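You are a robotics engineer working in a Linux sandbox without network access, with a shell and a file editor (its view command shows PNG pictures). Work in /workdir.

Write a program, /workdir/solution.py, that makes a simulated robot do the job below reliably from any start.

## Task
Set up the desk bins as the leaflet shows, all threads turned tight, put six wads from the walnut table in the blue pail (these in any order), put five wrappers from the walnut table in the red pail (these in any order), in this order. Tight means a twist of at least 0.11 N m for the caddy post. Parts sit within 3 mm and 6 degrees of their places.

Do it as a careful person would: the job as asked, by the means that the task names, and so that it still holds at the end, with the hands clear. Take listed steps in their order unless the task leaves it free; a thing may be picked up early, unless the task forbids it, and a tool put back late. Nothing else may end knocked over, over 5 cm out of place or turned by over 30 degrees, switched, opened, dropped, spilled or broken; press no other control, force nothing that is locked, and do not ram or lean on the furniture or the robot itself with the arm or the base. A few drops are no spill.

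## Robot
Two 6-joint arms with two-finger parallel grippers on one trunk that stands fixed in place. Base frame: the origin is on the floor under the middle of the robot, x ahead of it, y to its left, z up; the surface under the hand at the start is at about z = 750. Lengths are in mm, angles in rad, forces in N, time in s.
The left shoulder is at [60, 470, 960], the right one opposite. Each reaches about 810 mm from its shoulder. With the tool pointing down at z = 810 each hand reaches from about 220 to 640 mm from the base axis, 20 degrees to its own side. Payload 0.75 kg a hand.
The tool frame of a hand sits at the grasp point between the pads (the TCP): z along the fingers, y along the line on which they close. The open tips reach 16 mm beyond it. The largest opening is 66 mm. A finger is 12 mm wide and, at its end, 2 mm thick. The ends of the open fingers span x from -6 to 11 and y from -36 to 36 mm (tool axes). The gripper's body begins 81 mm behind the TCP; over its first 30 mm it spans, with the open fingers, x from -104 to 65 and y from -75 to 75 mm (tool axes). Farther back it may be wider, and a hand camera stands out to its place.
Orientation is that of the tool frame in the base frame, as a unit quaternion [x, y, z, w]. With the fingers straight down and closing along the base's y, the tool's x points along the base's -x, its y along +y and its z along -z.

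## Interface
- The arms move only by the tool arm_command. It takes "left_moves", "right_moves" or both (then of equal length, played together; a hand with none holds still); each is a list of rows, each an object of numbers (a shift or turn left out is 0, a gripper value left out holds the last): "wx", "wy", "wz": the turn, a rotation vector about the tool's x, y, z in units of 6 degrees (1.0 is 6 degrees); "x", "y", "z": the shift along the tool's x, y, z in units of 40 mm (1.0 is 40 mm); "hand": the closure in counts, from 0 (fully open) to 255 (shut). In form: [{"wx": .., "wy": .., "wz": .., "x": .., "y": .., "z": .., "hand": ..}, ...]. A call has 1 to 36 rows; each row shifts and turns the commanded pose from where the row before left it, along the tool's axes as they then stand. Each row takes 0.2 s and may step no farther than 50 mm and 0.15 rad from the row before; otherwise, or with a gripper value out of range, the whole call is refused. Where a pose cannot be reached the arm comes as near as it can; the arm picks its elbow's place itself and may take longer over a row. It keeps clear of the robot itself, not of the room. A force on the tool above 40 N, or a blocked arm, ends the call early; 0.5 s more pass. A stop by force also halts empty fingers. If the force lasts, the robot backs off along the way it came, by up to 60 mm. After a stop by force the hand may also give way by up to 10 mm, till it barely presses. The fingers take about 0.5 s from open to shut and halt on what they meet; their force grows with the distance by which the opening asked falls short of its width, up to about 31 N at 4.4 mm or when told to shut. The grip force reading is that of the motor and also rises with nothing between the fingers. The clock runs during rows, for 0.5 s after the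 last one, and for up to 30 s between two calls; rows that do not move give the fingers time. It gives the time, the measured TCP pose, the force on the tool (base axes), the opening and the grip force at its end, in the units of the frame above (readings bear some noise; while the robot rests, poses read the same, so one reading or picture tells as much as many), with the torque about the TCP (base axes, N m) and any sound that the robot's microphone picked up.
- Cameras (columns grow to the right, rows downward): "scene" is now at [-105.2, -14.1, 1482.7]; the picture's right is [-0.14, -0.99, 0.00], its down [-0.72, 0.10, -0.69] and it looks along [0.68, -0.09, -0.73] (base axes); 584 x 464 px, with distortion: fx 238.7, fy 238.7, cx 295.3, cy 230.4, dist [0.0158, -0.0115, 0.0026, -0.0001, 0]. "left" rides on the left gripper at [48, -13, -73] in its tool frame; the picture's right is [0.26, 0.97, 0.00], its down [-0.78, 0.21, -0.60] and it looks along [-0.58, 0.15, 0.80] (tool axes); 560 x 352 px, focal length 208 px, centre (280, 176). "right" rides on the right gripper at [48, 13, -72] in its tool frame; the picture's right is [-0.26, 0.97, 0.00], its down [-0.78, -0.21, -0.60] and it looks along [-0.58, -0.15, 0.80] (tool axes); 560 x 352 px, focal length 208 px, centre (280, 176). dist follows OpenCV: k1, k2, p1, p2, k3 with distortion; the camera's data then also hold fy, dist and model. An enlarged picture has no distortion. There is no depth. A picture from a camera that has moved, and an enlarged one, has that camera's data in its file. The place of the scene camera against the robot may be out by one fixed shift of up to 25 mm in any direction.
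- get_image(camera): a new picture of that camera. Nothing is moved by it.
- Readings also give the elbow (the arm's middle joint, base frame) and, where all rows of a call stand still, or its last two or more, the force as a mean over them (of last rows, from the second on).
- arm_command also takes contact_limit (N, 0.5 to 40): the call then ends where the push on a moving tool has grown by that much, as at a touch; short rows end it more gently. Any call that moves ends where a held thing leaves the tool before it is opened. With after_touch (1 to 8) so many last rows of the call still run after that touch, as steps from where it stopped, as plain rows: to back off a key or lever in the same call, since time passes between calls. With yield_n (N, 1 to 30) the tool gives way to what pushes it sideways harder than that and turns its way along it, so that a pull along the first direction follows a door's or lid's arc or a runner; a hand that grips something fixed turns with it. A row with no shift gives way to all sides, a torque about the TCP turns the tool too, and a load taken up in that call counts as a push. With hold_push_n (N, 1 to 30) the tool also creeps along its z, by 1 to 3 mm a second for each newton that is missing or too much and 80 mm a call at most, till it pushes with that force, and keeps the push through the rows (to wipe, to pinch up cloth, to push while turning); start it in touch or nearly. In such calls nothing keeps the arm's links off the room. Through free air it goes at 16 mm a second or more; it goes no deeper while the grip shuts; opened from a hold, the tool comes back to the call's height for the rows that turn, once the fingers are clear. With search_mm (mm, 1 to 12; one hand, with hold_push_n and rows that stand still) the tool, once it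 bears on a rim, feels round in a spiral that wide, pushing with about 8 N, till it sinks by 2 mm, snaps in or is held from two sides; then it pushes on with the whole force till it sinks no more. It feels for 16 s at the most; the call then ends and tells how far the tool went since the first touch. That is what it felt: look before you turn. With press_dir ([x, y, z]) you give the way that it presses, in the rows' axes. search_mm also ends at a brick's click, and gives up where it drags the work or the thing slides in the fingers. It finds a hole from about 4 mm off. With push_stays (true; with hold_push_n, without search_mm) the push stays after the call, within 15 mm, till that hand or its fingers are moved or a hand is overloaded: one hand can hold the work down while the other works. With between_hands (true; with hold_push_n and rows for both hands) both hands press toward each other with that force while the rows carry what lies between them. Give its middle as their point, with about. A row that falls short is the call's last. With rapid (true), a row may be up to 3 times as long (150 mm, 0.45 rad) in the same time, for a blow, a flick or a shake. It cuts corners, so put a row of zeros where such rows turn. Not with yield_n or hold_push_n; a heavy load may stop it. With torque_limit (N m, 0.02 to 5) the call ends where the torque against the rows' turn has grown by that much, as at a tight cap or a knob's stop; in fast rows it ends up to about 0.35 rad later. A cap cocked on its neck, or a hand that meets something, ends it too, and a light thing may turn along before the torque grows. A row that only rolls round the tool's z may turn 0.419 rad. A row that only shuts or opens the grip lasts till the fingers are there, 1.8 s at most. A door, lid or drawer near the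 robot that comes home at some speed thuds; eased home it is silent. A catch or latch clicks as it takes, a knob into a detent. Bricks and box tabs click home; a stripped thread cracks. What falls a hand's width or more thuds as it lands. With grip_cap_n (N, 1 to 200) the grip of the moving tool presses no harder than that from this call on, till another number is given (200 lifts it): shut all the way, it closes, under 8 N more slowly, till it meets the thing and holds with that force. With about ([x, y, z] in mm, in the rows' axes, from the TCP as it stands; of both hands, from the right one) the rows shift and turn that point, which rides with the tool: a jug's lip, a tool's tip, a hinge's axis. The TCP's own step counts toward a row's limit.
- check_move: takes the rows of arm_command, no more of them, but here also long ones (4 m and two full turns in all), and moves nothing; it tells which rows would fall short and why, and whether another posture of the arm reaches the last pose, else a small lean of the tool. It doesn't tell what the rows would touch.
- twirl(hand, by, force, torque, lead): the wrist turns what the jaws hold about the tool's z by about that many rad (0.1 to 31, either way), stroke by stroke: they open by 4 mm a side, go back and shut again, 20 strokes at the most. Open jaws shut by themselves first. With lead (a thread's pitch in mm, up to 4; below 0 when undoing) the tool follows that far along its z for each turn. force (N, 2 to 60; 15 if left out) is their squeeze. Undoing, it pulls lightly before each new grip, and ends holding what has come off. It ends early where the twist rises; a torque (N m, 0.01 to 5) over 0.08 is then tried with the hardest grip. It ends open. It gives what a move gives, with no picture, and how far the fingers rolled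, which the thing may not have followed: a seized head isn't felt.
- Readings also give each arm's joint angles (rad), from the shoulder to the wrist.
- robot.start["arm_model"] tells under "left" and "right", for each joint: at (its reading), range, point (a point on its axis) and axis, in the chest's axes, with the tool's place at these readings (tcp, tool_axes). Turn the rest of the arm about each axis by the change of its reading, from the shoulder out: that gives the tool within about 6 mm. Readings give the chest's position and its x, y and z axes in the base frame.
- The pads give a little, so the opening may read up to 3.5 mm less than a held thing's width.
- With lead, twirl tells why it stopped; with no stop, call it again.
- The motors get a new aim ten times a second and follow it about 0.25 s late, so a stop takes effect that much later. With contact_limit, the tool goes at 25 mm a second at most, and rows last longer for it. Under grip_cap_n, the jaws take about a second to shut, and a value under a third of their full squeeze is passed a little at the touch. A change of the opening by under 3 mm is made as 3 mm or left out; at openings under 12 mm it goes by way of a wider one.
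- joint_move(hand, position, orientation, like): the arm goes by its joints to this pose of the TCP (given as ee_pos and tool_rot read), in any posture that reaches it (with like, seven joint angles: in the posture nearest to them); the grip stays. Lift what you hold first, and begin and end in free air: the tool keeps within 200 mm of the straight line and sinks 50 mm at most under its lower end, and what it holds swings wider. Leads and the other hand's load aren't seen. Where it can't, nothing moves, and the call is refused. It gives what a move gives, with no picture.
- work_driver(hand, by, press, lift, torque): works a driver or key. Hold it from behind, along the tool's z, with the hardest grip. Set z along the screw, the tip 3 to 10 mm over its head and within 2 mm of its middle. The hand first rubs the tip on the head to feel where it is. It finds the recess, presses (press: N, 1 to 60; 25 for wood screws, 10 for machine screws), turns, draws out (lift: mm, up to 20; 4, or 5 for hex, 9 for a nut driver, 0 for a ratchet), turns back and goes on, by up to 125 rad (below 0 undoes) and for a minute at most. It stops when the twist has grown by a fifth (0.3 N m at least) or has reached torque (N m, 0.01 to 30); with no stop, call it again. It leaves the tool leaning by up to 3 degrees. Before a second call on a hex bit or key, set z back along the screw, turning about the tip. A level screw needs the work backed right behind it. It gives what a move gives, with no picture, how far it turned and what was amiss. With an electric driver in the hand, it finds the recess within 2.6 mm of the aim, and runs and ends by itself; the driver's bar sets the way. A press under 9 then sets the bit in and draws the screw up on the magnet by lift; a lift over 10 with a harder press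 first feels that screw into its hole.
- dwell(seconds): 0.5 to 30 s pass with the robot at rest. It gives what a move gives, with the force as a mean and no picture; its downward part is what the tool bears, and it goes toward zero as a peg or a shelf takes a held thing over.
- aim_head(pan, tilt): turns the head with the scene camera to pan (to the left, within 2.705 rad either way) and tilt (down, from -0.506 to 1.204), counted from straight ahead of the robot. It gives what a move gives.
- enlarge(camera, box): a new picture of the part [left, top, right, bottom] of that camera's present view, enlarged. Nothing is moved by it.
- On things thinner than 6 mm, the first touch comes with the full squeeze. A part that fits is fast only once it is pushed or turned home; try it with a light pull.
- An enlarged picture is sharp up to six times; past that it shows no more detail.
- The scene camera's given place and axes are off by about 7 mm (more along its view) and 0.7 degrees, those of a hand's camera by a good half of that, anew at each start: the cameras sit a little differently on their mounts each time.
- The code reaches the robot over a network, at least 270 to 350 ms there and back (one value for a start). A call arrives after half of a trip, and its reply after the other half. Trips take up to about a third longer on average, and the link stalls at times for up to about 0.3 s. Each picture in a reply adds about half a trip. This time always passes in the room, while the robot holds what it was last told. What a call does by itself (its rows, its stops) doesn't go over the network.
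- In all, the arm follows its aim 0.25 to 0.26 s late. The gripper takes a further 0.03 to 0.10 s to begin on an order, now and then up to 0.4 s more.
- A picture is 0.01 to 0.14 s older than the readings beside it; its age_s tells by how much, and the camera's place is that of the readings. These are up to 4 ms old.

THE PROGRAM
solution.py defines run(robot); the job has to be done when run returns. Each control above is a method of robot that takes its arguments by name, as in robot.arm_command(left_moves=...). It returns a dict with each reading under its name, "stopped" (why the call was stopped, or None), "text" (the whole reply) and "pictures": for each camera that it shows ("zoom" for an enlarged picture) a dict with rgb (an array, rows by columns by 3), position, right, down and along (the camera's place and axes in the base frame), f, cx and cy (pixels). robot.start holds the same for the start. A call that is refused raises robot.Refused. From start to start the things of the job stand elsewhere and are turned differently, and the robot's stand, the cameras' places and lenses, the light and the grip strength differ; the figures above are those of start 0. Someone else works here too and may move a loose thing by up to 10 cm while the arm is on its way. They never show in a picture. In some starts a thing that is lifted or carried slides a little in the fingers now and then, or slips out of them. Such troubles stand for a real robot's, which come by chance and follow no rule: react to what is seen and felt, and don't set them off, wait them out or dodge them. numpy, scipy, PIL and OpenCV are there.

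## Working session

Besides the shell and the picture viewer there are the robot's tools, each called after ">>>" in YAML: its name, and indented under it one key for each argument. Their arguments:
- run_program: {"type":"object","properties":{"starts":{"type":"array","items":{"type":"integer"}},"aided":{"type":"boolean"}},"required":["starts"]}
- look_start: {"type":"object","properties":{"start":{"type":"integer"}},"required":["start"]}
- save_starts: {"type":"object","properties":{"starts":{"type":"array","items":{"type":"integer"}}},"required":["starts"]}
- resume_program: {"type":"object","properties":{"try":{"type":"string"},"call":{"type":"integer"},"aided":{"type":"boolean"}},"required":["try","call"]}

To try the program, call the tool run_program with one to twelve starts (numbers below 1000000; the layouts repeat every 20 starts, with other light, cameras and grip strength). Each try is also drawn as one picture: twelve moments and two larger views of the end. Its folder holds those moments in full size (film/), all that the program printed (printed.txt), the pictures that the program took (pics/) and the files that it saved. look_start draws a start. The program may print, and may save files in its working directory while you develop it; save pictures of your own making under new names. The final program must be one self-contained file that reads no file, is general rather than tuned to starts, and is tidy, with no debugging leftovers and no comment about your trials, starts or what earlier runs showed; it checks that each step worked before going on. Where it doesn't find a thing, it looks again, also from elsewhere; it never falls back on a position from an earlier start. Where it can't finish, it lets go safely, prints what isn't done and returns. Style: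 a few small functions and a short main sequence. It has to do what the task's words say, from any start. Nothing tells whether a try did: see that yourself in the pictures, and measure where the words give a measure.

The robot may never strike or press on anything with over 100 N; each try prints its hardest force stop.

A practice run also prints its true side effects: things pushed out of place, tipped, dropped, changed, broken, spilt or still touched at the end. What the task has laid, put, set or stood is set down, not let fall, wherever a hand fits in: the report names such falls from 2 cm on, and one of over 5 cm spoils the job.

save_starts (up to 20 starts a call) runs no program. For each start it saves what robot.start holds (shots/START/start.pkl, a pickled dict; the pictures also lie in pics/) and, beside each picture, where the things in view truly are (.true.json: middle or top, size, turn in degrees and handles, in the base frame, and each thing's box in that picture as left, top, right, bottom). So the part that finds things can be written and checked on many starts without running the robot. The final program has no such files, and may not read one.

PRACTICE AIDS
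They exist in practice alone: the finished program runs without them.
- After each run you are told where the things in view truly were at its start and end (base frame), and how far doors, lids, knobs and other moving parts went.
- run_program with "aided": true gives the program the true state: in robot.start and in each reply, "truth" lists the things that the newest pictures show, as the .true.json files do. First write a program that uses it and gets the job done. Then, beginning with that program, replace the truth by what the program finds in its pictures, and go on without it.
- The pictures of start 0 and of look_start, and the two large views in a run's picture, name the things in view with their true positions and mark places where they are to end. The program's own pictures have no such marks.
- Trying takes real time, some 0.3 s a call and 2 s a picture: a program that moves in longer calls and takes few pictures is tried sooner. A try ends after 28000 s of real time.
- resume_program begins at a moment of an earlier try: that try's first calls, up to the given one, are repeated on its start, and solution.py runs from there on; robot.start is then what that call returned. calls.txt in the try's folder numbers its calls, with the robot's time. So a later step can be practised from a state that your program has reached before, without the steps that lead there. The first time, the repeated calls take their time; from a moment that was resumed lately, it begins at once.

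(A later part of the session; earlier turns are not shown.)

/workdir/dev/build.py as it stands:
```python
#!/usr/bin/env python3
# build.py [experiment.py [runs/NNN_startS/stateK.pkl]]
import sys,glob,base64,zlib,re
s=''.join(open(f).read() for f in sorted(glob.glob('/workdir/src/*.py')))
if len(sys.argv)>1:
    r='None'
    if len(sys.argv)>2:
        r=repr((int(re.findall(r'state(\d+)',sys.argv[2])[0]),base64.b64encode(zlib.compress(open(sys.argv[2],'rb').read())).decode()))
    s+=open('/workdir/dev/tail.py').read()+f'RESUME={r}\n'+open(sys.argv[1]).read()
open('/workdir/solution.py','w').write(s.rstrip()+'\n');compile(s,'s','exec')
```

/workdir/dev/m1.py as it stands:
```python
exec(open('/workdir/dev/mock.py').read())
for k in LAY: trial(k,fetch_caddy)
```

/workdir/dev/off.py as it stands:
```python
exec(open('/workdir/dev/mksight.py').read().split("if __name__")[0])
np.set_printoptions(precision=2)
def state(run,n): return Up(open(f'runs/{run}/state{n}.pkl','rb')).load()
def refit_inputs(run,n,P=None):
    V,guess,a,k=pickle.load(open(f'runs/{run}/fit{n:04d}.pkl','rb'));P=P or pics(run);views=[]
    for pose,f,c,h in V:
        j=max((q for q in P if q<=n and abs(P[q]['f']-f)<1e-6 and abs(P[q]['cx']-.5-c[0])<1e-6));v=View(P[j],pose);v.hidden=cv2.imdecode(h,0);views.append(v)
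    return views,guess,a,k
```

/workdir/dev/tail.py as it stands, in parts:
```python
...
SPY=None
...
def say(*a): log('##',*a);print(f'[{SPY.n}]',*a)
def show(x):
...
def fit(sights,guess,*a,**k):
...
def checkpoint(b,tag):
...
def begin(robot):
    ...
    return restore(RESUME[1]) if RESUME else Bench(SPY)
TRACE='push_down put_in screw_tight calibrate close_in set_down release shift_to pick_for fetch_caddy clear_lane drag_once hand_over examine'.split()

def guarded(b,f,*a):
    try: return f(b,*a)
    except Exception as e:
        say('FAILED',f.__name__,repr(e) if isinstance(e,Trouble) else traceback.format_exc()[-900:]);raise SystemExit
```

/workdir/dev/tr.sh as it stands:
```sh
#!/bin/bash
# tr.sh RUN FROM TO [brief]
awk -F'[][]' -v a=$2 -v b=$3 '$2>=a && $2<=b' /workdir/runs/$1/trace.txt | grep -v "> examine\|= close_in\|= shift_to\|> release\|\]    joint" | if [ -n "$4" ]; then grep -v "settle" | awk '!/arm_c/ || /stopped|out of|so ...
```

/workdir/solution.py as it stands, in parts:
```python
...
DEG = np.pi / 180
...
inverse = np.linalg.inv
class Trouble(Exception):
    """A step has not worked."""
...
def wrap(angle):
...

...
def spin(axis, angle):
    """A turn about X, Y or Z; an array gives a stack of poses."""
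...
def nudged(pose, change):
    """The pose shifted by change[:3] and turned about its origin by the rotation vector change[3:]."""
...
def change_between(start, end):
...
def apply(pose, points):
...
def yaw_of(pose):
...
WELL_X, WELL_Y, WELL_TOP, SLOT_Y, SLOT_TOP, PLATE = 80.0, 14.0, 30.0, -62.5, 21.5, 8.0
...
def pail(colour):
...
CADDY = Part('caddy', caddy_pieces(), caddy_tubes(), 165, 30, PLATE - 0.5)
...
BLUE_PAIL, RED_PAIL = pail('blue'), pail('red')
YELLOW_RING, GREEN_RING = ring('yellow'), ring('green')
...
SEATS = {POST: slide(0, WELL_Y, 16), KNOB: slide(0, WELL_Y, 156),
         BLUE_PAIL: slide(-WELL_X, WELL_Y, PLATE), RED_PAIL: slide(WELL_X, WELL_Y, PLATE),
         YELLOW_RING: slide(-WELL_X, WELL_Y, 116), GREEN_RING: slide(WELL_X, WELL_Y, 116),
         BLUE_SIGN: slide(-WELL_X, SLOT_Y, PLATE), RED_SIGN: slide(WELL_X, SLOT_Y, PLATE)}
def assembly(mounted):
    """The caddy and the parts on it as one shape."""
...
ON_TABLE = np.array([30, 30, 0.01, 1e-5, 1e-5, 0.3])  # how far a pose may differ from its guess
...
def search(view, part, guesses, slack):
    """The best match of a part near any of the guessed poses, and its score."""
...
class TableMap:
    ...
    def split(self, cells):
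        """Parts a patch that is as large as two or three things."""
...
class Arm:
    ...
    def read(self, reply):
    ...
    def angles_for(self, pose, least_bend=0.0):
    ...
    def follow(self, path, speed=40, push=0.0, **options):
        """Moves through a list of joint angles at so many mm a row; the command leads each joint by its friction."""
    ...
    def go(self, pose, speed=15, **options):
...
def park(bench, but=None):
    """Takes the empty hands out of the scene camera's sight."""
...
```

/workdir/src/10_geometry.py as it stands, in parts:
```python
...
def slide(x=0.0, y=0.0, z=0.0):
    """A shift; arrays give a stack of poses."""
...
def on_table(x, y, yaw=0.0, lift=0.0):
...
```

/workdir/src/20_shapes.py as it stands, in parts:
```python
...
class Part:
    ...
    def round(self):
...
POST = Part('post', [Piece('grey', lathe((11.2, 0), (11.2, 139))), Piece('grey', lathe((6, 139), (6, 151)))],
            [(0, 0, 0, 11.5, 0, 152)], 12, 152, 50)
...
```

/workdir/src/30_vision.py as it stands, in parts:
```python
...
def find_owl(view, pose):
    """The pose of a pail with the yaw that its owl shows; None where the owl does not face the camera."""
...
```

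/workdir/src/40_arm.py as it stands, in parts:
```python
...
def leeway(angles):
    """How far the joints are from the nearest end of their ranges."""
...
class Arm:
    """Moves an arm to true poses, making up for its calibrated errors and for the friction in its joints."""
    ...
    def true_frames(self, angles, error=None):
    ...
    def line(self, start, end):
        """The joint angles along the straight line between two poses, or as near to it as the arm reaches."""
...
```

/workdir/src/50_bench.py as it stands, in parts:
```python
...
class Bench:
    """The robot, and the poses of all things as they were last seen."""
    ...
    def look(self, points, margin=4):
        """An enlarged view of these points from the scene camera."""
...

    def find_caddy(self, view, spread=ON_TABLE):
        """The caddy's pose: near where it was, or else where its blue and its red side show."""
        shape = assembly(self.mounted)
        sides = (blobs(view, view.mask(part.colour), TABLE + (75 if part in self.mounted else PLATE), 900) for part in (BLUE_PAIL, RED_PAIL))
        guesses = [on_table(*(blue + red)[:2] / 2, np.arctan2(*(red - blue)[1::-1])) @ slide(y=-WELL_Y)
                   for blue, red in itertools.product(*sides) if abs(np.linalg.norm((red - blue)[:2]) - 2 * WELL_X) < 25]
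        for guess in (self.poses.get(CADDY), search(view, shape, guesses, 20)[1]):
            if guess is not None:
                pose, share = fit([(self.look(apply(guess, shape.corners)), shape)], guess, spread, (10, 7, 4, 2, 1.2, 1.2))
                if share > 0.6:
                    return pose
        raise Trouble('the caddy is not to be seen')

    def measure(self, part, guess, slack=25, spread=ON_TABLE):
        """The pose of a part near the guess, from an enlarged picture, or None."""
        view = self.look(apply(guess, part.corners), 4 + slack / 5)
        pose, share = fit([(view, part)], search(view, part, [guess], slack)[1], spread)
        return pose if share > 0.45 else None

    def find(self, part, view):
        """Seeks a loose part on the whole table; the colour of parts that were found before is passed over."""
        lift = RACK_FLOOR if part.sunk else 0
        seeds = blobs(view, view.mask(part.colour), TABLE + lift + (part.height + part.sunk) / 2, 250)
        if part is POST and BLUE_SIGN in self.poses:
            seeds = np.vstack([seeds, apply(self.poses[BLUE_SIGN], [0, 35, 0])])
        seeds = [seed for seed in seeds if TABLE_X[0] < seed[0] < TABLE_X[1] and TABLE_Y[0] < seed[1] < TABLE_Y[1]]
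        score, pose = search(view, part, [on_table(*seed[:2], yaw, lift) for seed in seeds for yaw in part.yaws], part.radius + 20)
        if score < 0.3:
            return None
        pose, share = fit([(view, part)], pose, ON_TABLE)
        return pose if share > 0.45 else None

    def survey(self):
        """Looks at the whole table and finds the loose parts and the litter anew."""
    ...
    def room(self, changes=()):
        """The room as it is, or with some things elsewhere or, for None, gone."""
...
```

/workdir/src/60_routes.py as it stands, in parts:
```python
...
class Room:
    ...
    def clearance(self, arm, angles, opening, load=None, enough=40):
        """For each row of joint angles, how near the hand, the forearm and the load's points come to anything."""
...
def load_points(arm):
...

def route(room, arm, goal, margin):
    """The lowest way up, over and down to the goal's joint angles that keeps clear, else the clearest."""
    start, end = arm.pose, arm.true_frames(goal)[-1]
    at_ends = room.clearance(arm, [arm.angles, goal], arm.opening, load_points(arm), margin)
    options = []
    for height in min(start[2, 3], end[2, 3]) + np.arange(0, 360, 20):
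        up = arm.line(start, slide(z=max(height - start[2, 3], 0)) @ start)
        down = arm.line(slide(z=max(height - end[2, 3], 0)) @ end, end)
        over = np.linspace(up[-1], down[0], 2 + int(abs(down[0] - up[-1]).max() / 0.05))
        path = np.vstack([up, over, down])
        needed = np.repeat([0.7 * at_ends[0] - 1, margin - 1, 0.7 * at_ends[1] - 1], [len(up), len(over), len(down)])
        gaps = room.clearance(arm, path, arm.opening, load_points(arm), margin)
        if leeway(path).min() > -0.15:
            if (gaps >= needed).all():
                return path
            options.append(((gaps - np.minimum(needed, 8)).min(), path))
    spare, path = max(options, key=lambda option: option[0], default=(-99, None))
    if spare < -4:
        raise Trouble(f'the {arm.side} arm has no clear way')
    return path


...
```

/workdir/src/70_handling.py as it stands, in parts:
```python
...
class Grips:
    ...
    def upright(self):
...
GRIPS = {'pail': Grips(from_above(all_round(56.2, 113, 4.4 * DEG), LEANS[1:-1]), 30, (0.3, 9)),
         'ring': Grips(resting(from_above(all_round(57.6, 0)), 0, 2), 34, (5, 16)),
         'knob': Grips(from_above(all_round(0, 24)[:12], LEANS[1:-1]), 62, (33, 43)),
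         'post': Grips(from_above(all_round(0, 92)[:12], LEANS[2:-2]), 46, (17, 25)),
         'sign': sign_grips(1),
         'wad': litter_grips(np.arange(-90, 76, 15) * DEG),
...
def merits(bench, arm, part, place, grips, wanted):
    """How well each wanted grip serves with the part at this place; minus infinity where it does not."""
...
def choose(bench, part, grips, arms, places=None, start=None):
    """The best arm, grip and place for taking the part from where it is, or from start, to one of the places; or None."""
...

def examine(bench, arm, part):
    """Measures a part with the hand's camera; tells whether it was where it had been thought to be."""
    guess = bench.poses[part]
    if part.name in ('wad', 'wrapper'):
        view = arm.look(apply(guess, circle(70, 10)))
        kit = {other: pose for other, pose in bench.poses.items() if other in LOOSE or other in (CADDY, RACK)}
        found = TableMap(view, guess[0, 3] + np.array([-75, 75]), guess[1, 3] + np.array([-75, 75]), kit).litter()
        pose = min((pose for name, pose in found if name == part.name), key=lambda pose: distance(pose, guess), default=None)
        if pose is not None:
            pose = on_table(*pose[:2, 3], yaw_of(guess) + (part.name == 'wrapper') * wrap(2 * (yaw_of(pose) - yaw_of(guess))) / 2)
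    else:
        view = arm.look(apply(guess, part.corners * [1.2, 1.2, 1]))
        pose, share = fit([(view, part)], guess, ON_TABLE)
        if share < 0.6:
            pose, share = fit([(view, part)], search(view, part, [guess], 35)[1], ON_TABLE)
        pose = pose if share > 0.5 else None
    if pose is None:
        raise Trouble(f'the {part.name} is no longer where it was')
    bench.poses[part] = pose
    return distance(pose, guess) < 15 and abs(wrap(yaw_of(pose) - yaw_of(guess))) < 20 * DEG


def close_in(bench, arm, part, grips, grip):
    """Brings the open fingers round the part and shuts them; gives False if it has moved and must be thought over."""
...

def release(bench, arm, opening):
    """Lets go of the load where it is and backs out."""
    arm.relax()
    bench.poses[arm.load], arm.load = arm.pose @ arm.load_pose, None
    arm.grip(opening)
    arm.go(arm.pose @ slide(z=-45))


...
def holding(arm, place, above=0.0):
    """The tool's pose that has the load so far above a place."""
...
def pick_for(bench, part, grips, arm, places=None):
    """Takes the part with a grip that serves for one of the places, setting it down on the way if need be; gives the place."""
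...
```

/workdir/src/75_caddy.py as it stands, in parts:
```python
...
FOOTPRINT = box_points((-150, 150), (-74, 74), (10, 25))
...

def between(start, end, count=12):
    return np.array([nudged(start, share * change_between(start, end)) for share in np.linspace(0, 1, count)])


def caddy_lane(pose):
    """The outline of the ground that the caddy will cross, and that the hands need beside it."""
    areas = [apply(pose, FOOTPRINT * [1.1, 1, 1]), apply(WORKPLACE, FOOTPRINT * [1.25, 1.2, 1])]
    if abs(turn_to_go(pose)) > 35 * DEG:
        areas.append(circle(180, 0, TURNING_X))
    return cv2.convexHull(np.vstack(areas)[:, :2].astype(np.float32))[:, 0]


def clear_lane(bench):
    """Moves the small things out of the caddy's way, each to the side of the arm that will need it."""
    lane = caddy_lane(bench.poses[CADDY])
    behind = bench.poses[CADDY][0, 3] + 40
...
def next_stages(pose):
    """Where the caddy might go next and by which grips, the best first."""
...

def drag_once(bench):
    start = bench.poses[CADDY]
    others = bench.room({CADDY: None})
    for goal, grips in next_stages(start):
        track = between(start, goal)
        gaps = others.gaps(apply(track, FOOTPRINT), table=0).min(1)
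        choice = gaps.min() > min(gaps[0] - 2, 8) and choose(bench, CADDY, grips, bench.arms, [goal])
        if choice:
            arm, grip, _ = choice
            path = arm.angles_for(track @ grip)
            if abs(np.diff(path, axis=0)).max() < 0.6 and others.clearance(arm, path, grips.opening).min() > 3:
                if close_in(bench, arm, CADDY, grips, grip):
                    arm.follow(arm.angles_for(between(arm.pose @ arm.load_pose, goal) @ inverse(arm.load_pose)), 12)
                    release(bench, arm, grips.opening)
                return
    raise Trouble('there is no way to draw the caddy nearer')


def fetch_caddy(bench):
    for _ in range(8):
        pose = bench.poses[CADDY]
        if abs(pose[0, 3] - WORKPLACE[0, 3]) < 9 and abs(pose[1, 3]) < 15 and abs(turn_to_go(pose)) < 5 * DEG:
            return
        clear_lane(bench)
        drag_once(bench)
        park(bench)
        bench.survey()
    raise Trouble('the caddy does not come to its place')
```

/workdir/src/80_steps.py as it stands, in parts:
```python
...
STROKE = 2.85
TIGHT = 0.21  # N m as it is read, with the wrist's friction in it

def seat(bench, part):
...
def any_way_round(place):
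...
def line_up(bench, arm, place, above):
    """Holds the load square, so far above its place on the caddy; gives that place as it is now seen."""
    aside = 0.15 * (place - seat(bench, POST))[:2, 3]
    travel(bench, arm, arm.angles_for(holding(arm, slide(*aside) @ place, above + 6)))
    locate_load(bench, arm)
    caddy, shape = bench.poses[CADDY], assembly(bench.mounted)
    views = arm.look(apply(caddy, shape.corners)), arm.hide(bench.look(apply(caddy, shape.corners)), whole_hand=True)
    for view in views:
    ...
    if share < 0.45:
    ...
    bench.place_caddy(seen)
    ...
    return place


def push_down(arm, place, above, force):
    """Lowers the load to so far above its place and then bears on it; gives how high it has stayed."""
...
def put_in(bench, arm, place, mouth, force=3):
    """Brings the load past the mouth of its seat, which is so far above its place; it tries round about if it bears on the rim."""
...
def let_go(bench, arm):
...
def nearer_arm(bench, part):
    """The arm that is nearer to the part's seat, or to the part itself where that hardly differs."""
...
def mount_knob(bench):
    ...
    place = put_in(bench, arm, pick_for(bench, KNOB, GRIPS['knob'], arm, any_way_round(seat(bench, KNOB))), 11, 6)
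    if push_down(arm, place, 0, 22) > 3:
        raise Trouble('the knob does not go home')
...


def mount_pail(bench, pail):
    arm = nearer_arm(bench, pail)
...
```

```bash
cd /workdir && python3 - <<'E'
p='src/70_handling.py';s=open(p).read()
s=s.replace('''def examine(bench, arm, part):''','''def choose_along(bench, part, grips, track):
    """The best arm and grip for leading the part along a track of poses; or None."""
    options = []
    for arm in bench.arms:
        jumps = abs(np.diff(arm.angles_for(track[:, None] @ grips.poses), axis=0)).max((0, 2))
        merit = np.where(jumps < 0.6, bench.chance.normal(0, 0.15 * min(bench.failures, 3), len(jumps)) - grips.costs, -np.inf)
        for place in track:
            merit += 2 * merits(bench, arm, part, place, grips, np.isfinite(merit)) / len(track)
        options.append((merit.max(), arm, grips.poses[merit.argmax()]))
    merit, *choice = max(options, key=lambda option: option[0])
    return choice if np.isfinite(merit) else None


def examine(bench, arm, part):''')
s=s.replace('''def release(bench, arm, opening):''','''def between(start, end, count=12):
    return np.array([nudged(start, share * change_between(start, end)) for share in np.linspace(0, 1, count)])


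def lead_to(bench, part, grips, goal):
    """Slides the part to the goal without lifting it; gives False if no grip serves all the way."""
    choice = choose_along(bench, part, grips, between(bench.poses[part], goal))
    if choice and close_in(bench, choice[0], part, grips, choice[1]):
        arm = choice[0]
        arm.follow(arm.angles_for(between(arm.pose @ arm.load_pose, goal) @ inverse(arm.load_pose)), 12)
        release(bench, arm, grips.opening)
    return bool(choice)


def release(bench, arm, opening):''')
s=s.replace("""        view = arm.look(apply(guess, part.corners * [1.2, 1.2, 1]))
        pose, share = fit([(view, part)], guess, ON_TABLE)
        if share < 0.6:
            pose, share = fit([(view, part)], search(view, part, [guess], 35)[1], ON_TABLE)
""","""        view, shape = arm.look(apply(guess, part.corners * [1.2, 1.2, 1])), bench.shape(part)
        pose, share = fit([(view, shape)], guess, ON_TABLE)
        if share < 0.6:
            pose, share = fit([(view, shape)], search(view, shape, [guess], 35)[1], ON_TABLE)
""")
open(p,'w').write(s)
p='src/75_caddy.py';s=open(p).read()
a=s.index("def between");b=s.index("def caddy_lane");s=s[:a]+s[b:]
a=s.index("def drag_once");b=s.index("def fetch_caddy")
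s=s[:a]+'''def drag_once(bench):
    others = bench.room({CADDY: None, **dict.fromkeys(bench.mounted)})
    for goal, grips in next_stages(bench.poses[CADDY]):
        gaps = others.gaps(apply(between(bench.poses[CADDY], goal), FOOTPRINT), table=0).min(1)
        if gaps.min() > min(gaps[0] - 2, 8) and lead_to(bench, CADDY, grips, goal):
            return
    raise Trouble('there is no way to draw the caddy nearer')


'''+s[b:]
open(p,'w').write(s)
p='src/50_bench.py';s=open(p).read()
s=s.replace('''    def find_caddy(self, view, spread=ON_TABLE):''','''    def shape(self, part):
        """The part as it shows now."""
        if part is CADDY:
            return assembly(self.mounted)
        return replace(part, sunk=max(WELL_TOP - SEATS[part][2, 3], 0)) if part in self.mounted else part

    def find_caddy(self, view, spread=ON_TABLE):''')
s=s.replace("        shape = assembly(self.mounted)\n        sides","        shape = self.shape(CADDY)\n        sides")
a=s.index("    def measure(");b=s.index("    def find(self")
s=s[:a]+s[b:]
open(p,'w').write(s)
p='src/80_steps.py';s=open(p).read()
a=s.index("def mount_pail")
s=s[:a]+'''def sight_owl(bench, pail):
    """Measures a pail's pose with its yaw; an owl that does not show is taken to be on the far side."""
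    view = bench.look(apply(bench.poses[pail], pail.corners))
    pose, share = fit([(view, bench.shape(pail))], bench.poses[pail], ON_TABLE)
    if share < 0.5:
        raise Trouble(f'the {pail.name} is no longer where it was')
    owl = find_owl(view, pose)
    bench.poses[pail] = pose @ spin(Z, np.pi / 2 - yaw_of(pose)) if owl is None else owl
    return owl is not None


def mount_pail(bench, pail):
    arm, grips = nearer_arm(bench, pail), GRIPS['pail']
    sight_owl(bench, pail)
    places = seat(bench, pail)[None]
    if not choose(bench, pail, grips, [arm], places):
        places = any_way_round(seat(bench, pail))
    push_down(arm, put_in(bench, arm, pick_for(bench, pail, grips, arm, places), WELL_TOP - PLATE), 1, 0)
    let_go(bench, arm)


def face_front(bench, pail):
    """Turns the pail in its well till its owl looks to the front."""
    for _ in range(8):
        park(bench)
        seen = sight_owl(bench, pail)
        turn = wrap(yaw_of(seat(bench, pail)) - yaw_of(bench.poses[pail])) if seen else 120 * DEG
        if abs(turn) < 2.5 * DEG:
            return
        for share in (1, 0.5):
            if lead_to(bench, pail, PAIL_IN_WELL, bench.poses[pail] @ spin(Z, share * turn)):
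                break
    raise Trouble(f"the {pail.name}'s owl does not come to the front")


def mount_ring(bench, ring):
    arm = nearer_arm(bench, ring)
    place = pick_for(bench, ring, GRIPS['ring'], arm, any_way_round(seat(bench, ring)))
    return arm, line_up(bench, arm, place, 22)


'''
s=s.replace("TIGHT = 0.21","PAIL_IN_WELL = GRIPS['pail'].upright()\nTIGHT = 0.21")
s=s.replace("push_down(arm, place, 0, 22) > 3","push_down(arm, place, 0, 30) > 3")
s=s.replace("    caddy, shape = bench.poses[CADDY], assembly(bench.mounted)","    caddy, shape = bench.poses[CADDY], bench.shape(CADDY)")
open(p,'w').write(s)
E
grep -n "measure(" src/*; cat > dev/x3.py <<'E'
def rel(A,place): return change_between(place,A.pose@A.load_pose)/[1,1,1,DEG,DEG,DEG]
def snd(): return [l for l in SPY.last['text'].split('\n') if 'sound' in l or 'click' in l]
def run(robot):
  try:
    b=begin(robot)
    for p in (BLUE_PAIL,RED_PAIL): guarded(b,face_front,p)
    b.survey();checkpoint(b,'owls')
    A,place=guarded(b,mount_ring,YELLOW_RING);b.place=place;checkpoint(b,'ring above');say(show(A.pose),A.angles)
    for h in (16,12,8,4,0): A.go(holding(A,place,h),4);say(h,rel(A,place),A.force,snd())
    for F in (4,8,12,16,20):
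        s=A.follow([A.angles_for(holding(A,place,0))],5,push=F);say('F',F,rel(A,place),A.force,s,snd())
        if snd(): break
    P=apply(place,YELLOW_RING.corners);A.look(P);b.look(P)
    let_go(b,A);park(b);b.look(P);checkpoint(b,'ring')
  except SystemExit: pass
E
sed -i "s/^TRACE='push_down/TRACE='lead_to sight_owl push_down/" dev/tail.py
python3 dev/build.py dev/x3.py runs/036_start3/state351.pkl && python3 -c "exec(open('solution.py').read())" && python3 dev/m1.py
```

```text
0 ok 3s l:wad0 l:wad10 l:wad0 r:wrap0 l:wrap0 r:cadd20
1 ok 17s r:wrap20 l:wad10 r:wrap30 r:wrap0 l:wad30 l:wrap0 r:wad0 r:cadd20 r:wad0 r:cadd10
2 ok 2s r:wrap10 r:wrap0 r:wrap10 l:wad10 l:wrap0 r:cadd10
3 ok 5s r:wrap0 l:wad10 r:wrap30 r:wrap30 r:wrap10 r:wad20 l:cadd20 l:cadd10
4 ok 4s l:wad0 r:wrap0 r:wrap20 r:wrap0 l:wad0 l:wad20 l:wad10 r:cadd20 r:cadd10 l:cadd0 l:cadd0 l:cadd10
5 ok 3s l:wad0 l:wad20 r:wrap10 l:wad10 l:wad30 l:cadd10
6 ok 4s l:wad0 l:wad40 r:wrap0 l:wrap0 r:cadd20
7 ok 6s l:knob0 r:wrap10 l:wad0 l:wad0 r:wrap10 l:wad20 r:cadd20 r:wad10 r:cadd10
8 ok 14s l:wad40 l:wad10 l:wad10 r:wrap50 l:wrap10 r:wad0 l:cadd20
9 ok 3s l:wad0 l:wad10 r:wrap0 l:wad10 l:wad30 r:cadd20
10 ok 7s l:wad0 l:wad30 r:wrap10 l:wad10 l:wad40 l:wad0 l:wrap10 r:cadd20 r:cadd10
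11 ok 10s l:wad0 r:wrap0 r:wrap10 l:wad0 r:wad0 r:cadd20 r:cadd10
```

>>> resume_program:
  try: "036_start3"
  call: 351

```text
start 3: the program ran to its end; ended at 827 s after 89 calls; force stops 0; side effects: bins blue ring is still touched; picture: runs/037_start3/film.png
truly, at the start (base frame, mm): bin caddy middle [616.0, 103.0, 765.0], turned -85.0 degrees; blue pail middle [640.0, 370.0, 810.0], turned -84.0 degrees; blue sign middle [485.0, -315.0, 779.0], turned -90.0 degrees; red pail middle [687.0, -163.0, 810.0], turned -101.0 degrees; red sign middle [450.0, -315.0, 779.0], turned -90.0 degrees; caddy post middle [520.0, -315.0, 834.0], turned 90.0 degrees; carrying knob middle [576.0, 491.0, 767.0], turned -90.0 degrees; yellow pail ring middle [767.0, 570.0, 758.0], turned -134.0 degrees; green pail ring middle [687.0, -332.0, 758.0], turned -107.0 degrees; wad middle [535.0, 302.0, 763.0], turned -100.0 degrees; wad middle [294.0, 55.0, 763.0], turned 72.0 degrees; wad middle [569.0, -139.0, 763.0], turned -7.0 degrees; wad middle [387.0, 314.0, 762.0], turned 172.0 degrees; wad middle [435.0, 398.0, 761.0], turned -159.0 degrees; wad middle [274.0, -313.0, 762.0], turned -61.0 degrees; wrapper middle [448.0, 513.0, 760.0], turned -126.0 degrees
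truly, at the end (base frame, mm): bin caddy middle [331.0, 5.0, 765.0], turned -87.0 degrees; blue pail middle [340.0, 87.0, 818.0], turned -84.0 degrees; blue sign middle [484.0, -315.0, 779.0], turned -90.0 degrees; red pail middle [348.0, -75.0, 818.0], turned -88.0 degrees; red sign middle [449.0, -315.0, 779.0], turned -90.0 degrees; caddy post middle [345.0, 6.0, 842.0], turned -162.0 degrees; carrying knob middle [345.0, 6.0, 925.0], turned 3.0 degrees; yellow pail ring middle [766.0, 570.0, 766.0], turned -132.0 degrees; green pail ring middle [687.0, -332.0, 758.0], turned -107.0 degrees; wad middle [294.0, 341.0, 763.0], turned 64.0 degrees; wad middle [514.0, -197.0, 763.0], turned -6.0 degrees; wad middle [435.0, 398.0, 761.0], turned -159.0 degrees; wad middle [387.0, 314.0, 762.0], turned 172.0 degrees; wad middle [274.0, -313.0, 762.0], turned -61.0 degrees; wrapper middle [337.0, -368.0, 760.0], turned -99.0 degrees; wrapper middle [353.0, -291.0, 760.0], turned -60.0 degrees
[440] FAILED mount_ring Trouble('the left arm has no clear way')
```

```bash
cd /workdir && W=150 dev/tr.sh 037_start3 351 440 | grep -v "arm_c . n=11 \|> push_down\|> sight\|> lead" | cut -c1-150
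```

```text
[355] fit caddy <[345.5 7.6 750. ] y-86.8 t0.0> d [ 0. 0. 0. 0. 0. -0.] share 0.74
[356] fit blue pail <[355.5 90.1 758. ] y-86.8 t0.0> d [0.5 1.8 0. 0. 0. 0. ] share 1.00
[356] = sight_owl blue pail -> True 0.0s
[356] > close_in left blue pail . <[ 28.1 -48.7 113. ] y-150.0 t4.4>
[357] arm_c l n=1 p=[ 279.1 519.5 1077. ] F=[-0.5 -0.2 -0.5] w=66.0 t=690.2
[358] arm_c l n=13 p=[279.1 78.3 939.7] F=[-1.8 4.2 -0.8] w=66.0 t=693.7
[359] fit blue pail <[354.6 90.2 758. ] y-105.7 t0.0> d [-0.9 0.2 0. 0. -0. 0. ] share 0.70
[359] = examine left blue pail -> True 0.0s
[360] arm_c l n=1 p=[280.9 77.2 939.8] F=[-2.8 4.3 -0.7] w=29.9 t=695.3
[361] arm_c l n=4 p=[283. 77.2 899.5] F=[ 0. -0.3 2.4] w=29.9 t=697.0
[361] settle [-0.4 1.4 0.4 -0.3 -0.1 -0.1] -> [-0.4 1.4 0.4 -0.3 -0.1 -0.1] 0
[362] arm_c l n=4 {'contact_limit': 10} p=[286.2 77.8 870.4] F=[-0.6 1. 0.5] w=29.9 t=698.9
[363] arm_c l n=1 {'grip_cap_n': 200} p=[286.4 77.4 870.2] F=[ 0.6 -0.7 2.5] w=2.2 t=700.1
[364] arm_c l n=4 p=[293.6 60.5 870.7] F=[-0.8 3.7 -1. ] w=2.2 t=701.8
[365] arm_c l n=1 p=[293.7 60.4 870.9] F=[-0.3 0. -0.5] w=2.2 t=702.8
[366] arm_c l n=1 p=[294.1 60.3 869.8] F=[ 3.1 -3.7 0.3] w=30.4 t=704.0
[367] arm_c l n=4 p=[291.2 59.3 911. ] F=[ 0.7 -0.3 -2. ] w=30.4 t=705.8
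[367] = lead_to blue pail . <[355.5 90.1 758. ] y-86.8 t0.0> -> True 0.2s
[368] arm_c l n=15 p=[ 282.7 520.5 1079.6] F=[2.3 0.5 1.3] w=30.4 t=709.6
[370] fit blue pail <[355.1 90. 758.4] y-87.8 t0.0> d [-0.6 1.1 0. 0. 0. 0. ] share 0.98
[370] = sight_owl blue pail -> True 0.0s
[371] fit red pail <[365.4 -71.7 758. ] y-86.8 t0.0> d [ 1.4 -0.1 0. 0. 0. 0. ] share 0.94
[371] = sight_owl red pail -> False 0.0s
[371] > close_in right red pail . <[-48.7 28.1 113. ] y60.0 t4.4>
[372] arm_c r n=1 p=[ 279.1 -519.7 1077.3] F=[-0.6 0.9 -0.2] w=66.0 t=713.0
[373] arm_c r n=12 p=[ 317.6 -130.1 935.8] F=[-1.8 -3.2 -0.7] w=66.0 t=716.3
[374] fit red pail <[364.3 -71.5 758. ] y90.0 t0.0> d [-1.1 0.2 0. 0. -0. -0. ] share 0.99
[374] = examine right red pail -> True 0.0s
[375] arm_c r n=1 p=[ 318.8 -129.2 935.9] F=[-1.8 -3.1 0.8] w=29.9 t=718.0
[376] arm_c r n=4 p=[ 319. -125.9 897.4] F=[ 0.8 -0.2 1.6] w=29.9 t=719.6
[376] settle [-1.1 -1.3 -0.9 0. 0.1 -0.2] -> [-1.1 -1.3 -0.9 0. 0.1 -0.2] 0
[377] arm_c r n=4 {'contact_limit': 10} p=[ 321.2 -122.7 869.2] F=[-0.1 -0.1 2.5] w=29.9 t=721.6
[378] arm_c r n=1 {'grip_cap_n': 200} p=[ 322. -123.3 868.9] F=[-1.4 0.3 4.7] w=2.9 t=722.8
[379] arm_c r n=17 p=[405.5 -73.5 870. ] F=[-5.4 -5.5 -0.7] w=2.6 t=727.3
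[380] arm_c r n=1 p=[405.4 -73.3 870.4] F=[-0.1 1.9 -1.4] w=2.6 t=728.3
[381] arm_c r n=1 p=[405.4 -73.4 870.4] F=[0. 0.5 0.4] w=29.7 t=729.5
[382] arm_c r n=4 p=[407.6 -73.4 910.7] F=[ 0. 0.7 -2.6] w=29.7 t=731.1
[382] = lead_to red pail . <[365.4 -71.7 758. ] y-150.0 t0.0> -> True 0.2s
[383] arm_c r n=15 p=[ 283.4 -518.9 1082.3] F=[ 3.1 -0.6 1.4] w=29.7 t=735.0
[385] fit red pail <[363.8 -74.1 759.1] y-149.9 t0.3> d [ 0.4 -3.7 -0. 0. -0. 0. ] share 0.99
[385] = sight_owl red pail -> False 0.0s
[385] > close_in right red pail . <[-28.1 48.7 113. ] y30.0 t4.4>
[386] arm_c r n=1 p=[ 280.5 -520. 1078.5] F=[ 0.6 -0.2 0.5] w=65.8 t=737.8
[387] arm_c r n=12 p=[ 294.4 -110.2 938.3] F=[-2.8 -3.3 -0.4] w=65.8 t=741.1
[388] fit red pail <[363. -73.5 759.1] y90.0 t0.3> d [-0.8 0.5 0. 0. -0. 0. ] share 1.00
[388] = examine right red pail -> True 0.0s
[389] arm_c r n=1 p=[ 295.4 -109.3 938.7] F=[-1.1 -3.1 -0.7] w=29.7 t=742.8
[390] arm_c r n=4 p=[ 297.6 -105.4 898.7] F=[1. 0.5 1.5] w=29.7 t=744.4
[390] settle [-0.3 -0.4 -0.7 -0.3 0.2 -0.4] -> [-0.3 -0.4 -0.7 -0.3 0.2 -0.4] 0
[391] arm_c r n=4 {'contact_limit': 10} p=[ 298.9 -104.3 871.6] F=[0. 0.5 2.8] w=29.7 t=746.3
[392] arm_c r n=1 {'grip_cap_n': 200} p=[ 300. -103.8 871.1] F=[0.1 0.8 7.4] w=2.4 t=747.5
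[393] arm_c r n=17 p=[ 397.2 -104.1 872. ] F=[-1.7 -0.9 0.1] w=2.4 t=752.0
[394] arm_c r n=1 p=[ 397.1 -103.9 872. ] F=[-1.1 -0.4 -0.4] w=2.4 t=753.0
[395] arm_c r n=1 p=[ 397.2 -103.9 872.1] F=[-0.6 0.4 -0.2] w=30.6 t=754.2
[396] arm_c r n=4 p=[ 400.2 -106.6 913.7] F=[ 1.2 0.6 -2.6] w=30.6 t=755.8
[396] = lead_to red pail . <[363.8 -74.1 759.1] y-150.0 t0.3> -> True 0.2s
[397] arm_c r n=13 p=[ 283.5 -519.7 1080.5] F=[ 3.4 -0.6 0.5] w=30.6 t=759.3
[399] fit red pail <[362.5 -73.4 759.3] y-150.3 t0.3> d [ 0.5 -1.3 -0. 0. -0. 0. ] share 0.99
[399] = sight_owl red pail -> True 0.0s
[399] > close_in right red pail . <[ 48.7 -28.1 113. ] y60.0 t4.4>
[400] arm_c r n=1 p=[ 280.6 -519.6 1077.3] F=[1.8 0.4 0.2] w=65.6 t=762.2
[401] arm_c r n=15 p=[289.5 -99.2 938. ] F=[-1.5 -3.8 -0.6] w=65.6 t=766.0
[402] fit red pail <[363.2 -73.4 759.3] y-127.9 t0.0> d [ 0.8 -0. -0. 0. 0. 0. ] share 0.99
[402] = examine right red pail -> True 0.0s
[403] arm_c r n=1 p=[290.7 -98.3 938.2] F=[-1.3 -1.6 0.2] w=30.6 t=767.8
[404] arm_c r n=3 p=[295.6 -98.2 898.4] F=[0.7 0.6 1.9] w=30.6 t=769.1
[405] settle [ 1.5 -0.2 -1. -0.1 0.1 0. ] -> [ 0.7 -0.1 -1.7 0. 0. -0.1] 1
[406] arm_c r n=5 {'contact_limit': 10} p=[295.8 -97.1 871.9] F=[0.3 0.8 1.1] w=30.6 t=774.4
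[407] arm_c r n=1 {'grip_cap_n': 200} p=[296.5 -97.4 870.5] F=[0.9 1.5 4.1] w=2.0 t=775.6
[408] arm_c r n=7 p=[ 321.2 -125.6 871.7] F=[-0.1 -0.9 -1.5] w=2.0 t=777.8
[409] arm_c r n=1 p=[ 321.4 -125.7 871.8] F=[ 0.6 1. -2.3] w=2.0 t=778.9
[410] arm_c r n=1 p=[ 320.9 -125.5 871.8] F=[ 2.5 2.8 -1.6] w=29.9 t=780.2
[411] arm_c r n=4 p=[ 318.6 -128. 917.3] F=[-0.9 0.4 -3.3] w=29.9 t=781.9
[411] = lead_to red pail . <[362.5 -73.4 759.3] y-86.8 t0.0> -> True 0.2s
[412] arm_c r n=20 p=[ 283.4 -519.6 1081.3] F=[ 3.5 -0.1 1.1] w=29.9 t=786.8
[414] fit red pail <[362.2 -72.9 758.7] y-87.0 t0.3> d [ 0.7 0.1 0. 0. -0. -0. ] share 0.98
[414] = sight_owl red pail -> True 0.0s
[414] > close_in right red pail . <[ 28.1 -48.7 113. ] y30.0 t4.4>
[415] arm_c r n=1 p=[ 280.4 -519.8 1078.5] F=[ 0.3 -0.1 0.8] w=66.0 t=789.7
[416] arm_c r n=16 p=[ 292.1 -108.9 937.5] F=[-3.3 -4.1 -0.5] w=66.0 t=793.7
[417] fit red pail <[362.6 -73. 758.7] y-90.4 t0.0> d [ 0.3 -0.2 0. 0. 0. -0. ] share 0.98
[417] = examine right red pail -> True 0.0s
[418] arm_c r n=1 p=[ 293.4 -106.9 937.7] F=[-2.1 -1.9 1.3] w=29.9 t=795.4
[419] arm_c r n=4 p=[ 296. -104.5 898.5] F=[1.1 0.9 1. ] w=29.9 t=797.0
[419] settle [-0.8 -0. -0.3 0. 0. 0.1] -> [-0.8 -0. -0.3 0. 0. 0.1] 0
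[420] arm_c r n=4 {'contact_limit': 10} p=[ 298. -103.9 870.2] F=[ 0.5 -0.2 1.7] w=29.9 t=798.9
[421] arm_c r n=1 {'grip_cap_n': 200} p=[ 298.9 -103.5 869.7] F=[-0.4 1.7 4.8] w=2.6 t=800.1
[422] arm_c r n=2 p=[ 299.6 -104.3 870. ] F=[2.3 3.7 0.6] w=2.6 t=801.3
[423] arm_c r n=1 p=[ 299.6 -104.5 870. ] F=[ 0.7 0.5 -0.1] w=2.6 t=802.3
[424] arm_c r n=1 p=[ 299.6 -104.7 870.1] F=[ 0.5 -0.2 -0.5] w=29.7 t=803.6
[425] arm_c r n=4 p=[ 295.4 -107.7 914.1] F=[ 0.2 0.4 -2.9] w=29.7 t=805.2
[425] = lead_to red pail . <[362.2 -72.9 758.7] y-86.8 t0.0> -> True 0.2s
[426] arm_c r n=17 p=[ 283. -519.2 1080. ] F=[ 1.9 -0.9 0.6] w=29.7 t=809.4
[428] fit red pail <[362.4 -72.2 758.6] y-86.8 t0.1> d [-0.2 -1.5 0. 0. 0. 0. ] share 0.98
[428] = sight_owl red pail -> True 0.0s
[432] fit caddy <[345.4 7.4 750. ] y-86.9 t0.0> d [-0.1 -0.2 -0. 0. -0. -0.1] share 0.77
[432] checkpoint owls 432
[432] > pick_for yellow ring . left a(12, 4, 4)
[432] > close_in left yellow ring . <[-14.9 55.6 19.4] y-165.0 t40.0>
[433] arm_c l n=1 p=[ 279. 520. 1076.8] F=[-0.2 0.6 -1.2] w=66.0 t=814.9
[434] arm_c l n=13 p=[700.2 615.2 825.5] F=[-5.3 -0.8 1.5] w=66.0 t=818.3
[435] fit yellow ring <[779.5 573.1 750. ] y-0.0 t0.0> d [ 7.6 4.3 0. -0. 0. -0. ] share 0.89
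[435] = examine left yellow ring -> True 0.0s
[436] arm_c l n=1 p=[701.4 614.7 825.9] F=[-6.1 -1.2 0.9] w=34.1 t=820.1
[437] arm_c l n=4 p=[733.9 623.9 790.2] F=[-6.5 -1.2 1.4] w=34.1 t=821.8
[437] settle [ 0. -0.4 0.5 -0.1 -0. 0.1] -> [ 0. -0.4 0.5 -0.1 -0. 0.1] 0
[438] arm_c l n=4 {'contact_limit': 10} p=[750.8 628. 770.2] F=[-8.6 -2.4 1.3] w=34.1 t=823.7
[439] arm_c l n=1 {'grip_cap_n': 200} p=[751.2 628.1 770.4] F=[-0.5 0.6 1.5] w=9.9 t=824.9
[440] arm_c l n=5 p=[748. 627.6 777.4] F=[10. 2.3 -3.9] w=9.9 t=826.8
[440] = pick_for yellow ring . left a(12, 4, 4) -> <[355. 88. 866.] y-146.9 t0.0> 0.1s
[440] ## FAILED mount_ring Trouble('the left arm has no clear way')
```

```bash
cd /workdir && python3 - <<'E'
p='dev/tail.py';s=open(p).read()
s=s.replace("""traceback.format_exc()[-900:]);raise SystemExit""","""traceback.format_exc()[-900:]);checkpoint(b,'failed');raise SystemExit""")
open(p,'w').write(s)
E
cat >> dev/off.py <<'E'
def bench_at(run,n):
    d=state(run,n);b=Bench.__new__(Bench);arms=[]
    for x in d.pop('arms'):
        a=Arm.__new__(Arm);vars(a).update(x);arms.append(a)
    vars(b).update(d);b.left,b.right=b.arms=tuple(arms);return b
E
cat > dev/t13.py <<'E'
exec(open('/workdir/dev/off.py').read())
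b=bench_at('037_start3',432);A=b.left;b.poses[YELLOW_RING]=on_table(771.9,568.8)
arm,grip,place=choose(b,YELLOW_RING,GRIPS['ring'],[A],any_way_round(seat(b,YELLOW_RING)));print(show(grip),show(place))
A.angles=A.angles_for(on_table(779.5,573.1,0,7)@grip);A.load=YELLOW_RING;A.load_pose=inverse(grip);b.poses.pop(YELLOW_RING);A.opening=10
aside = 0.15 * (place - seat(b, POST))[:2, 3];goal=A.angles_for(holding(A, slide(*aside) @ place, 28));print(A.angles,goal)
room=b.room();start,end=A.pose,A.true_frames(goal)[-1]
print(room.clearance(A,[A.angles,goal],10,load_points(A),22))
for height in min(start[2, 3], end[2, 3]) + np.arange(0, 360, 40):
        up = arm.line(start, slide(z=max(height - start[2, 3], 0)) @ start)
        down = arm.line(slide(z=max(height - end[2, 3], 0)) @ end, end)
        over = np.linspace(up[-1], down[0], 2 + int(abs(down[0] - up[-1]).max() / 0.05))
        print(height,[(round(room.clearance(arm, p, arm.opening, load_points(arm), 22).min(),1),round(leeway(p).min(),2)) for p in (up,over,down)],up[-1])
E
python3 dev/t13.py
```

```text
<[-14.91  55.64  19.4 ] y-165.0 t40.0> <[354.97  88.03 866.  ] y-146.9 t0.0>
[ 0.22  1.35  0.56  0.03  0.54 -0.04] [-0.65  0.85  1.04 -0.73  1.38  1.88]
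[17.   15.29]
776.3990119673961 [(np.float32(17.0), np.float64(0.04)), (np.float32(-18.7), np.float64(0.04)), (np.float32(15.3), np.float64(0.54))] [ 0.22  1.35  0.56  0.03  0.54 -0.04]
816.3990119673961 [(np.float32(17.0), np.float64(0.04)), (np.float32(-17.8), np.float64(0.12)), (np.float32(15.3), np.float64(0.54))] [ 0.22  1.27  0.57  0.03  0.6  -0.03]
856.3990119673961 [(np.float32(17.0), np.float64(0.04)), (np.float32(-18.4), np.float64(0.17)), (np.float32(15.3), np.float64(0.54))] [ 0.22  1.22  0.54  0.02  0.68 -0.03]
896.3990119673961 [(np.float32(17.0), np.float64(0.04)), (np.float32(-18.7), np.float64(0.12)), (np.float32(15.3), np.float64(0.54))] [ 0.22  1.18  0.48  0.02  0.78 -0.02]
936.3990119673961 [(np.float32(17.0), np.float64(0.01)), (np.float32(-18.4), np.float64(0.01)), (np.float32(9.2), np.float64(0.54))] [ 0.22  1.17  0.37  0.01  0.91 -0.02]
976.3990119673961 [(np.float32(17.0), np.float64(-0.06)), (np.float32(-13.8), np.float64(-0.06)), (np.float32(9.2), np.float64(0.54))] [ 0.22  1.14  0.3   0.01  1.   -0.01]
1016.3990119673961 [(np.float32(17.0), np.float64(-0.06)), (np.float32(-14.0), np.float64(-0.06)), (np.float32(9.2), np.float64(0.46))] [ 0.22  1.08  0.3   0.01  1.07 -0.01]
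1056.399011967396 [(np.float32(17.0), np.float64(-0.06)), (np.float32(-14.2), np.float64(-0.06)), (np.float32(9.2), np.float64(0.31))] [ 0.22  1.02  0.3   0.01  1.13 -0.01]
1096.399011967396 [(np.float32(17.0), np.float64(-0.06)), (np.float32(-14.2), np.float64(-0.06)), (np.float32(9.2), np.float64(0.09))] [ 0.22  0.96  0.3   0.01  1.18 -0.01]
```

```bash
cd /workdir && python3 - <<'E'
p='src/60_routes.py';s=open(p).read()
s=s.replace('''def route(room, arm, goal, margin):''','''def way_out(arm, pose, height, outreach):
    """Joint angles that lead from a pose straight up to this height, and then in to this distance from the shoulder."""
    top, outward = slide(z=max(height - pose[2, 3], 0)) @ pose, (pose - arm.shoulder)[:2, 3]
    inner = slide(*outward * min(outreach / np.linalg.norm(outward) - 1, 0)) @ top
    return np.vstack([arm.line(pose, top), arm.line(top, inner)])


def route(room, arm, goal, margin):''')
s=s.replace('''    for height in min(start[2, 3], end[2, 3]) + np.arange(0, 360, 20):
        up = arm.line(start, slide(z=max(height - start[2, 3], 0)) @ start)
        down = arm.line(slide(z=max(height - end[2, 3], 0)) @ end, end)
''','''    for height, outreach in itertools.product(min(start[2, 3], end[2, 3]) + np.arange(0, 360, 20), (np.inf, 560)):
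        up, down = way_out(arm, start, height, outreach), way_out(arm, end, height, outreach)[::-1]
''')
open(p,'w').write(s)
p='src/70_handling.py';s=open(p).read()
s=s.replace('''        release(bench, arm, grips.opening)
    return bool(choice)''','''        release(bench, arm, grips.opening)
        bench.poses[part] = goal
    return bool(choice)''')
open(p,'w').write(s)
E
cat >> dev/t13.py <<'E'
p=route(room,A,goal,22);print(A.true_frames(p)[-1][::4,:3,3])
E
python3 dev/t13.py | tail -14
sed -i 's/^    for p in (BLUE_PAIL,RED_PAIL): guarded(b,face_front,p)//; s/^    b.survey();checkpoint(b,.owls.)//' dev/x3.py;python3 dev/build.py dev/x3.py runs/037_start3/state432.pkl
```

```text
 [729.42 620.81 936.4 ]
 [659.07 604.96 936.4 ]
 [606.31 593.08 936.4 ]
 [614.   538.61 926.97]
 [615.54 480.87 919.03]
 [610.37 420.97 912.96]
 [598.09 360.16 909.07]
 [578.54 299.8  907.62]
 [551.81 241.3  908.79]
 [518.28 186.09 912.63]
 [478.6  135.5  919.12]
 [433.67  90.73 928.13]
 [397.21  61.58 936.4 ]
 [397.21  61.58 913.4 ]]
```

>>> resume_program:
  try: "037_start3"
  call: 432

```text
start 3: the program ran to its end; ended at 869 s after 38 calls; force stops 0; side effects: none; picture: runs/038_start3/film.png
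truly, at the start (base frame, mm): bin caddy middle [616.0, 103.0, 765.0], turned -85.0 degrees; blue pail middle [640.0, 370.0, 810.0], turned -84.0 degrees; blue sign middle [485.0, -315.0, 779.0], turned -90.0 degrees; red pail middle [687.0, -163.0, 810.0], turned -101.0 degrees; red sign middle [450.0, -315.0, 779.0], turned -90.0 degrees; caddy post middle [520.0, -315.0, 834.0], turned 90.0 degrees; carrying knob middle [576.0, 491.0, 767.0], turned -90.0 degrees; yellow pail ring middle [767.0, 570.0, 758.0], turned -134.0 degrees; green pail ring middle [687.0, -332.0, 758.0], turned -107.0 degrees; wad middle [535.0, 302.0, 763.0], turned -100.0 degrees; wad middle [294.0, 55.0, 763.0], turned 72.0 degrees; wad middle [569.0, -139.0, 763.0], turned -7.0 degrees; wad middle [387.0, 314.0, 762.0], turned 172.0 degrees; wad middle [435.0, 398.0, 761.0], turned -159.0 degrees; wad middle [274.0, -313.0, 762.0], turned -61.0 degrees; wrapper middle [448.0, 513.0, 760.0], turned -126.0 degrees
truly, at the end (base frame, mm): bin caddy middle [331.0, 5.0, 765.0], turned -87.0 degrees; blue pail middle [341.0, 85.0, 818.0], turned -85.0 degrees; blue sign middle [484.0, -315.0, 779.0], turned -90.0 degrees; red pail middle [348.0, -75.0, 818.0], turned -88.0 degrees; red sign middle [449.0, -315.0, 779.0], turned -90.0 degrees; caddy post middle [345.0, 5.0, 842.0], turned -162.0 degrees; carrying knob middle [345.0, 6.0, 925.0], turned 3.0 degrees; yellow pail ring middle [340.0, 85.0, 875.0], turned -157.0 degrees; green pail ring middle [687.0, -332.0, 758.0], turned -107.0 degrees; wad middle [294.0, 341.0, 763.0], turned 64.0 degrees; wad middle [514.0, -197.0, 763.0], turned -6.0 degrees; wad middle [435.0, 398.0, 761.0], turned -159.0 degrees; wad middle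 [387.0, 314.0, 762.0], turned 172.0 degrees; wad middle [274.0, -313.0, 762.0], turned -61.0 degrees; wrapper middle [337.0, -368.0, 760.0], turned -99.0 degrees; wrapper middle [353.0, -291.0, 760.0], turned -60.0 degrees
[452] <[362.  144.4 910.1] y167.0 t39.5> [-1.1  0.4  1.9  0.9  0.7 -1.5]
[453] 16 [ 0.5 -0.3 15.2 -0.2 -0.1 -0. ] [-0.6 -0.2  1.6] []
[454] 12 [ 1.5 -0.4 11.7 -0.  -0.3  0.1] [-0.2  0.4  2.2] []
[455] 8 [ 1.8  0.5  7.9 -0.2 -0.1  0.1] [-0.2 -0.2  2.3] []
[456] 4 [ 1.7  0.2  4.2 -0.2 -0.1  0.3] [-0.6 -0.2  2.5] []
[457] 0 [ 2.2  0.2  1.5 -0.2 -0.4  0.2] [-0.4  1.6  4.9] []
[458] F 4 [ 2.   0.8  1.  -0.3  0.   0.6] [0.5 0.8 5. ] None []
[459] F 8 [ 1.8  1.1  0.6 -0.4  0.1  0.6] [ 1.1  0.1 10. ] None []
[460] F 12 [2.3 1.1 0.1 0.  0.1 0.7] [-1.9  5.  14.4] None []
[461] F 16 [ 1.9  2.   0.1 -0.1  0.1  0.7] [ 2.4 -1.4 13.2] None []
[462] F 20 [ 2.7  3.5 -0.6  0.   0.1  0.8] [-1.5  6.  21.2] None []
```

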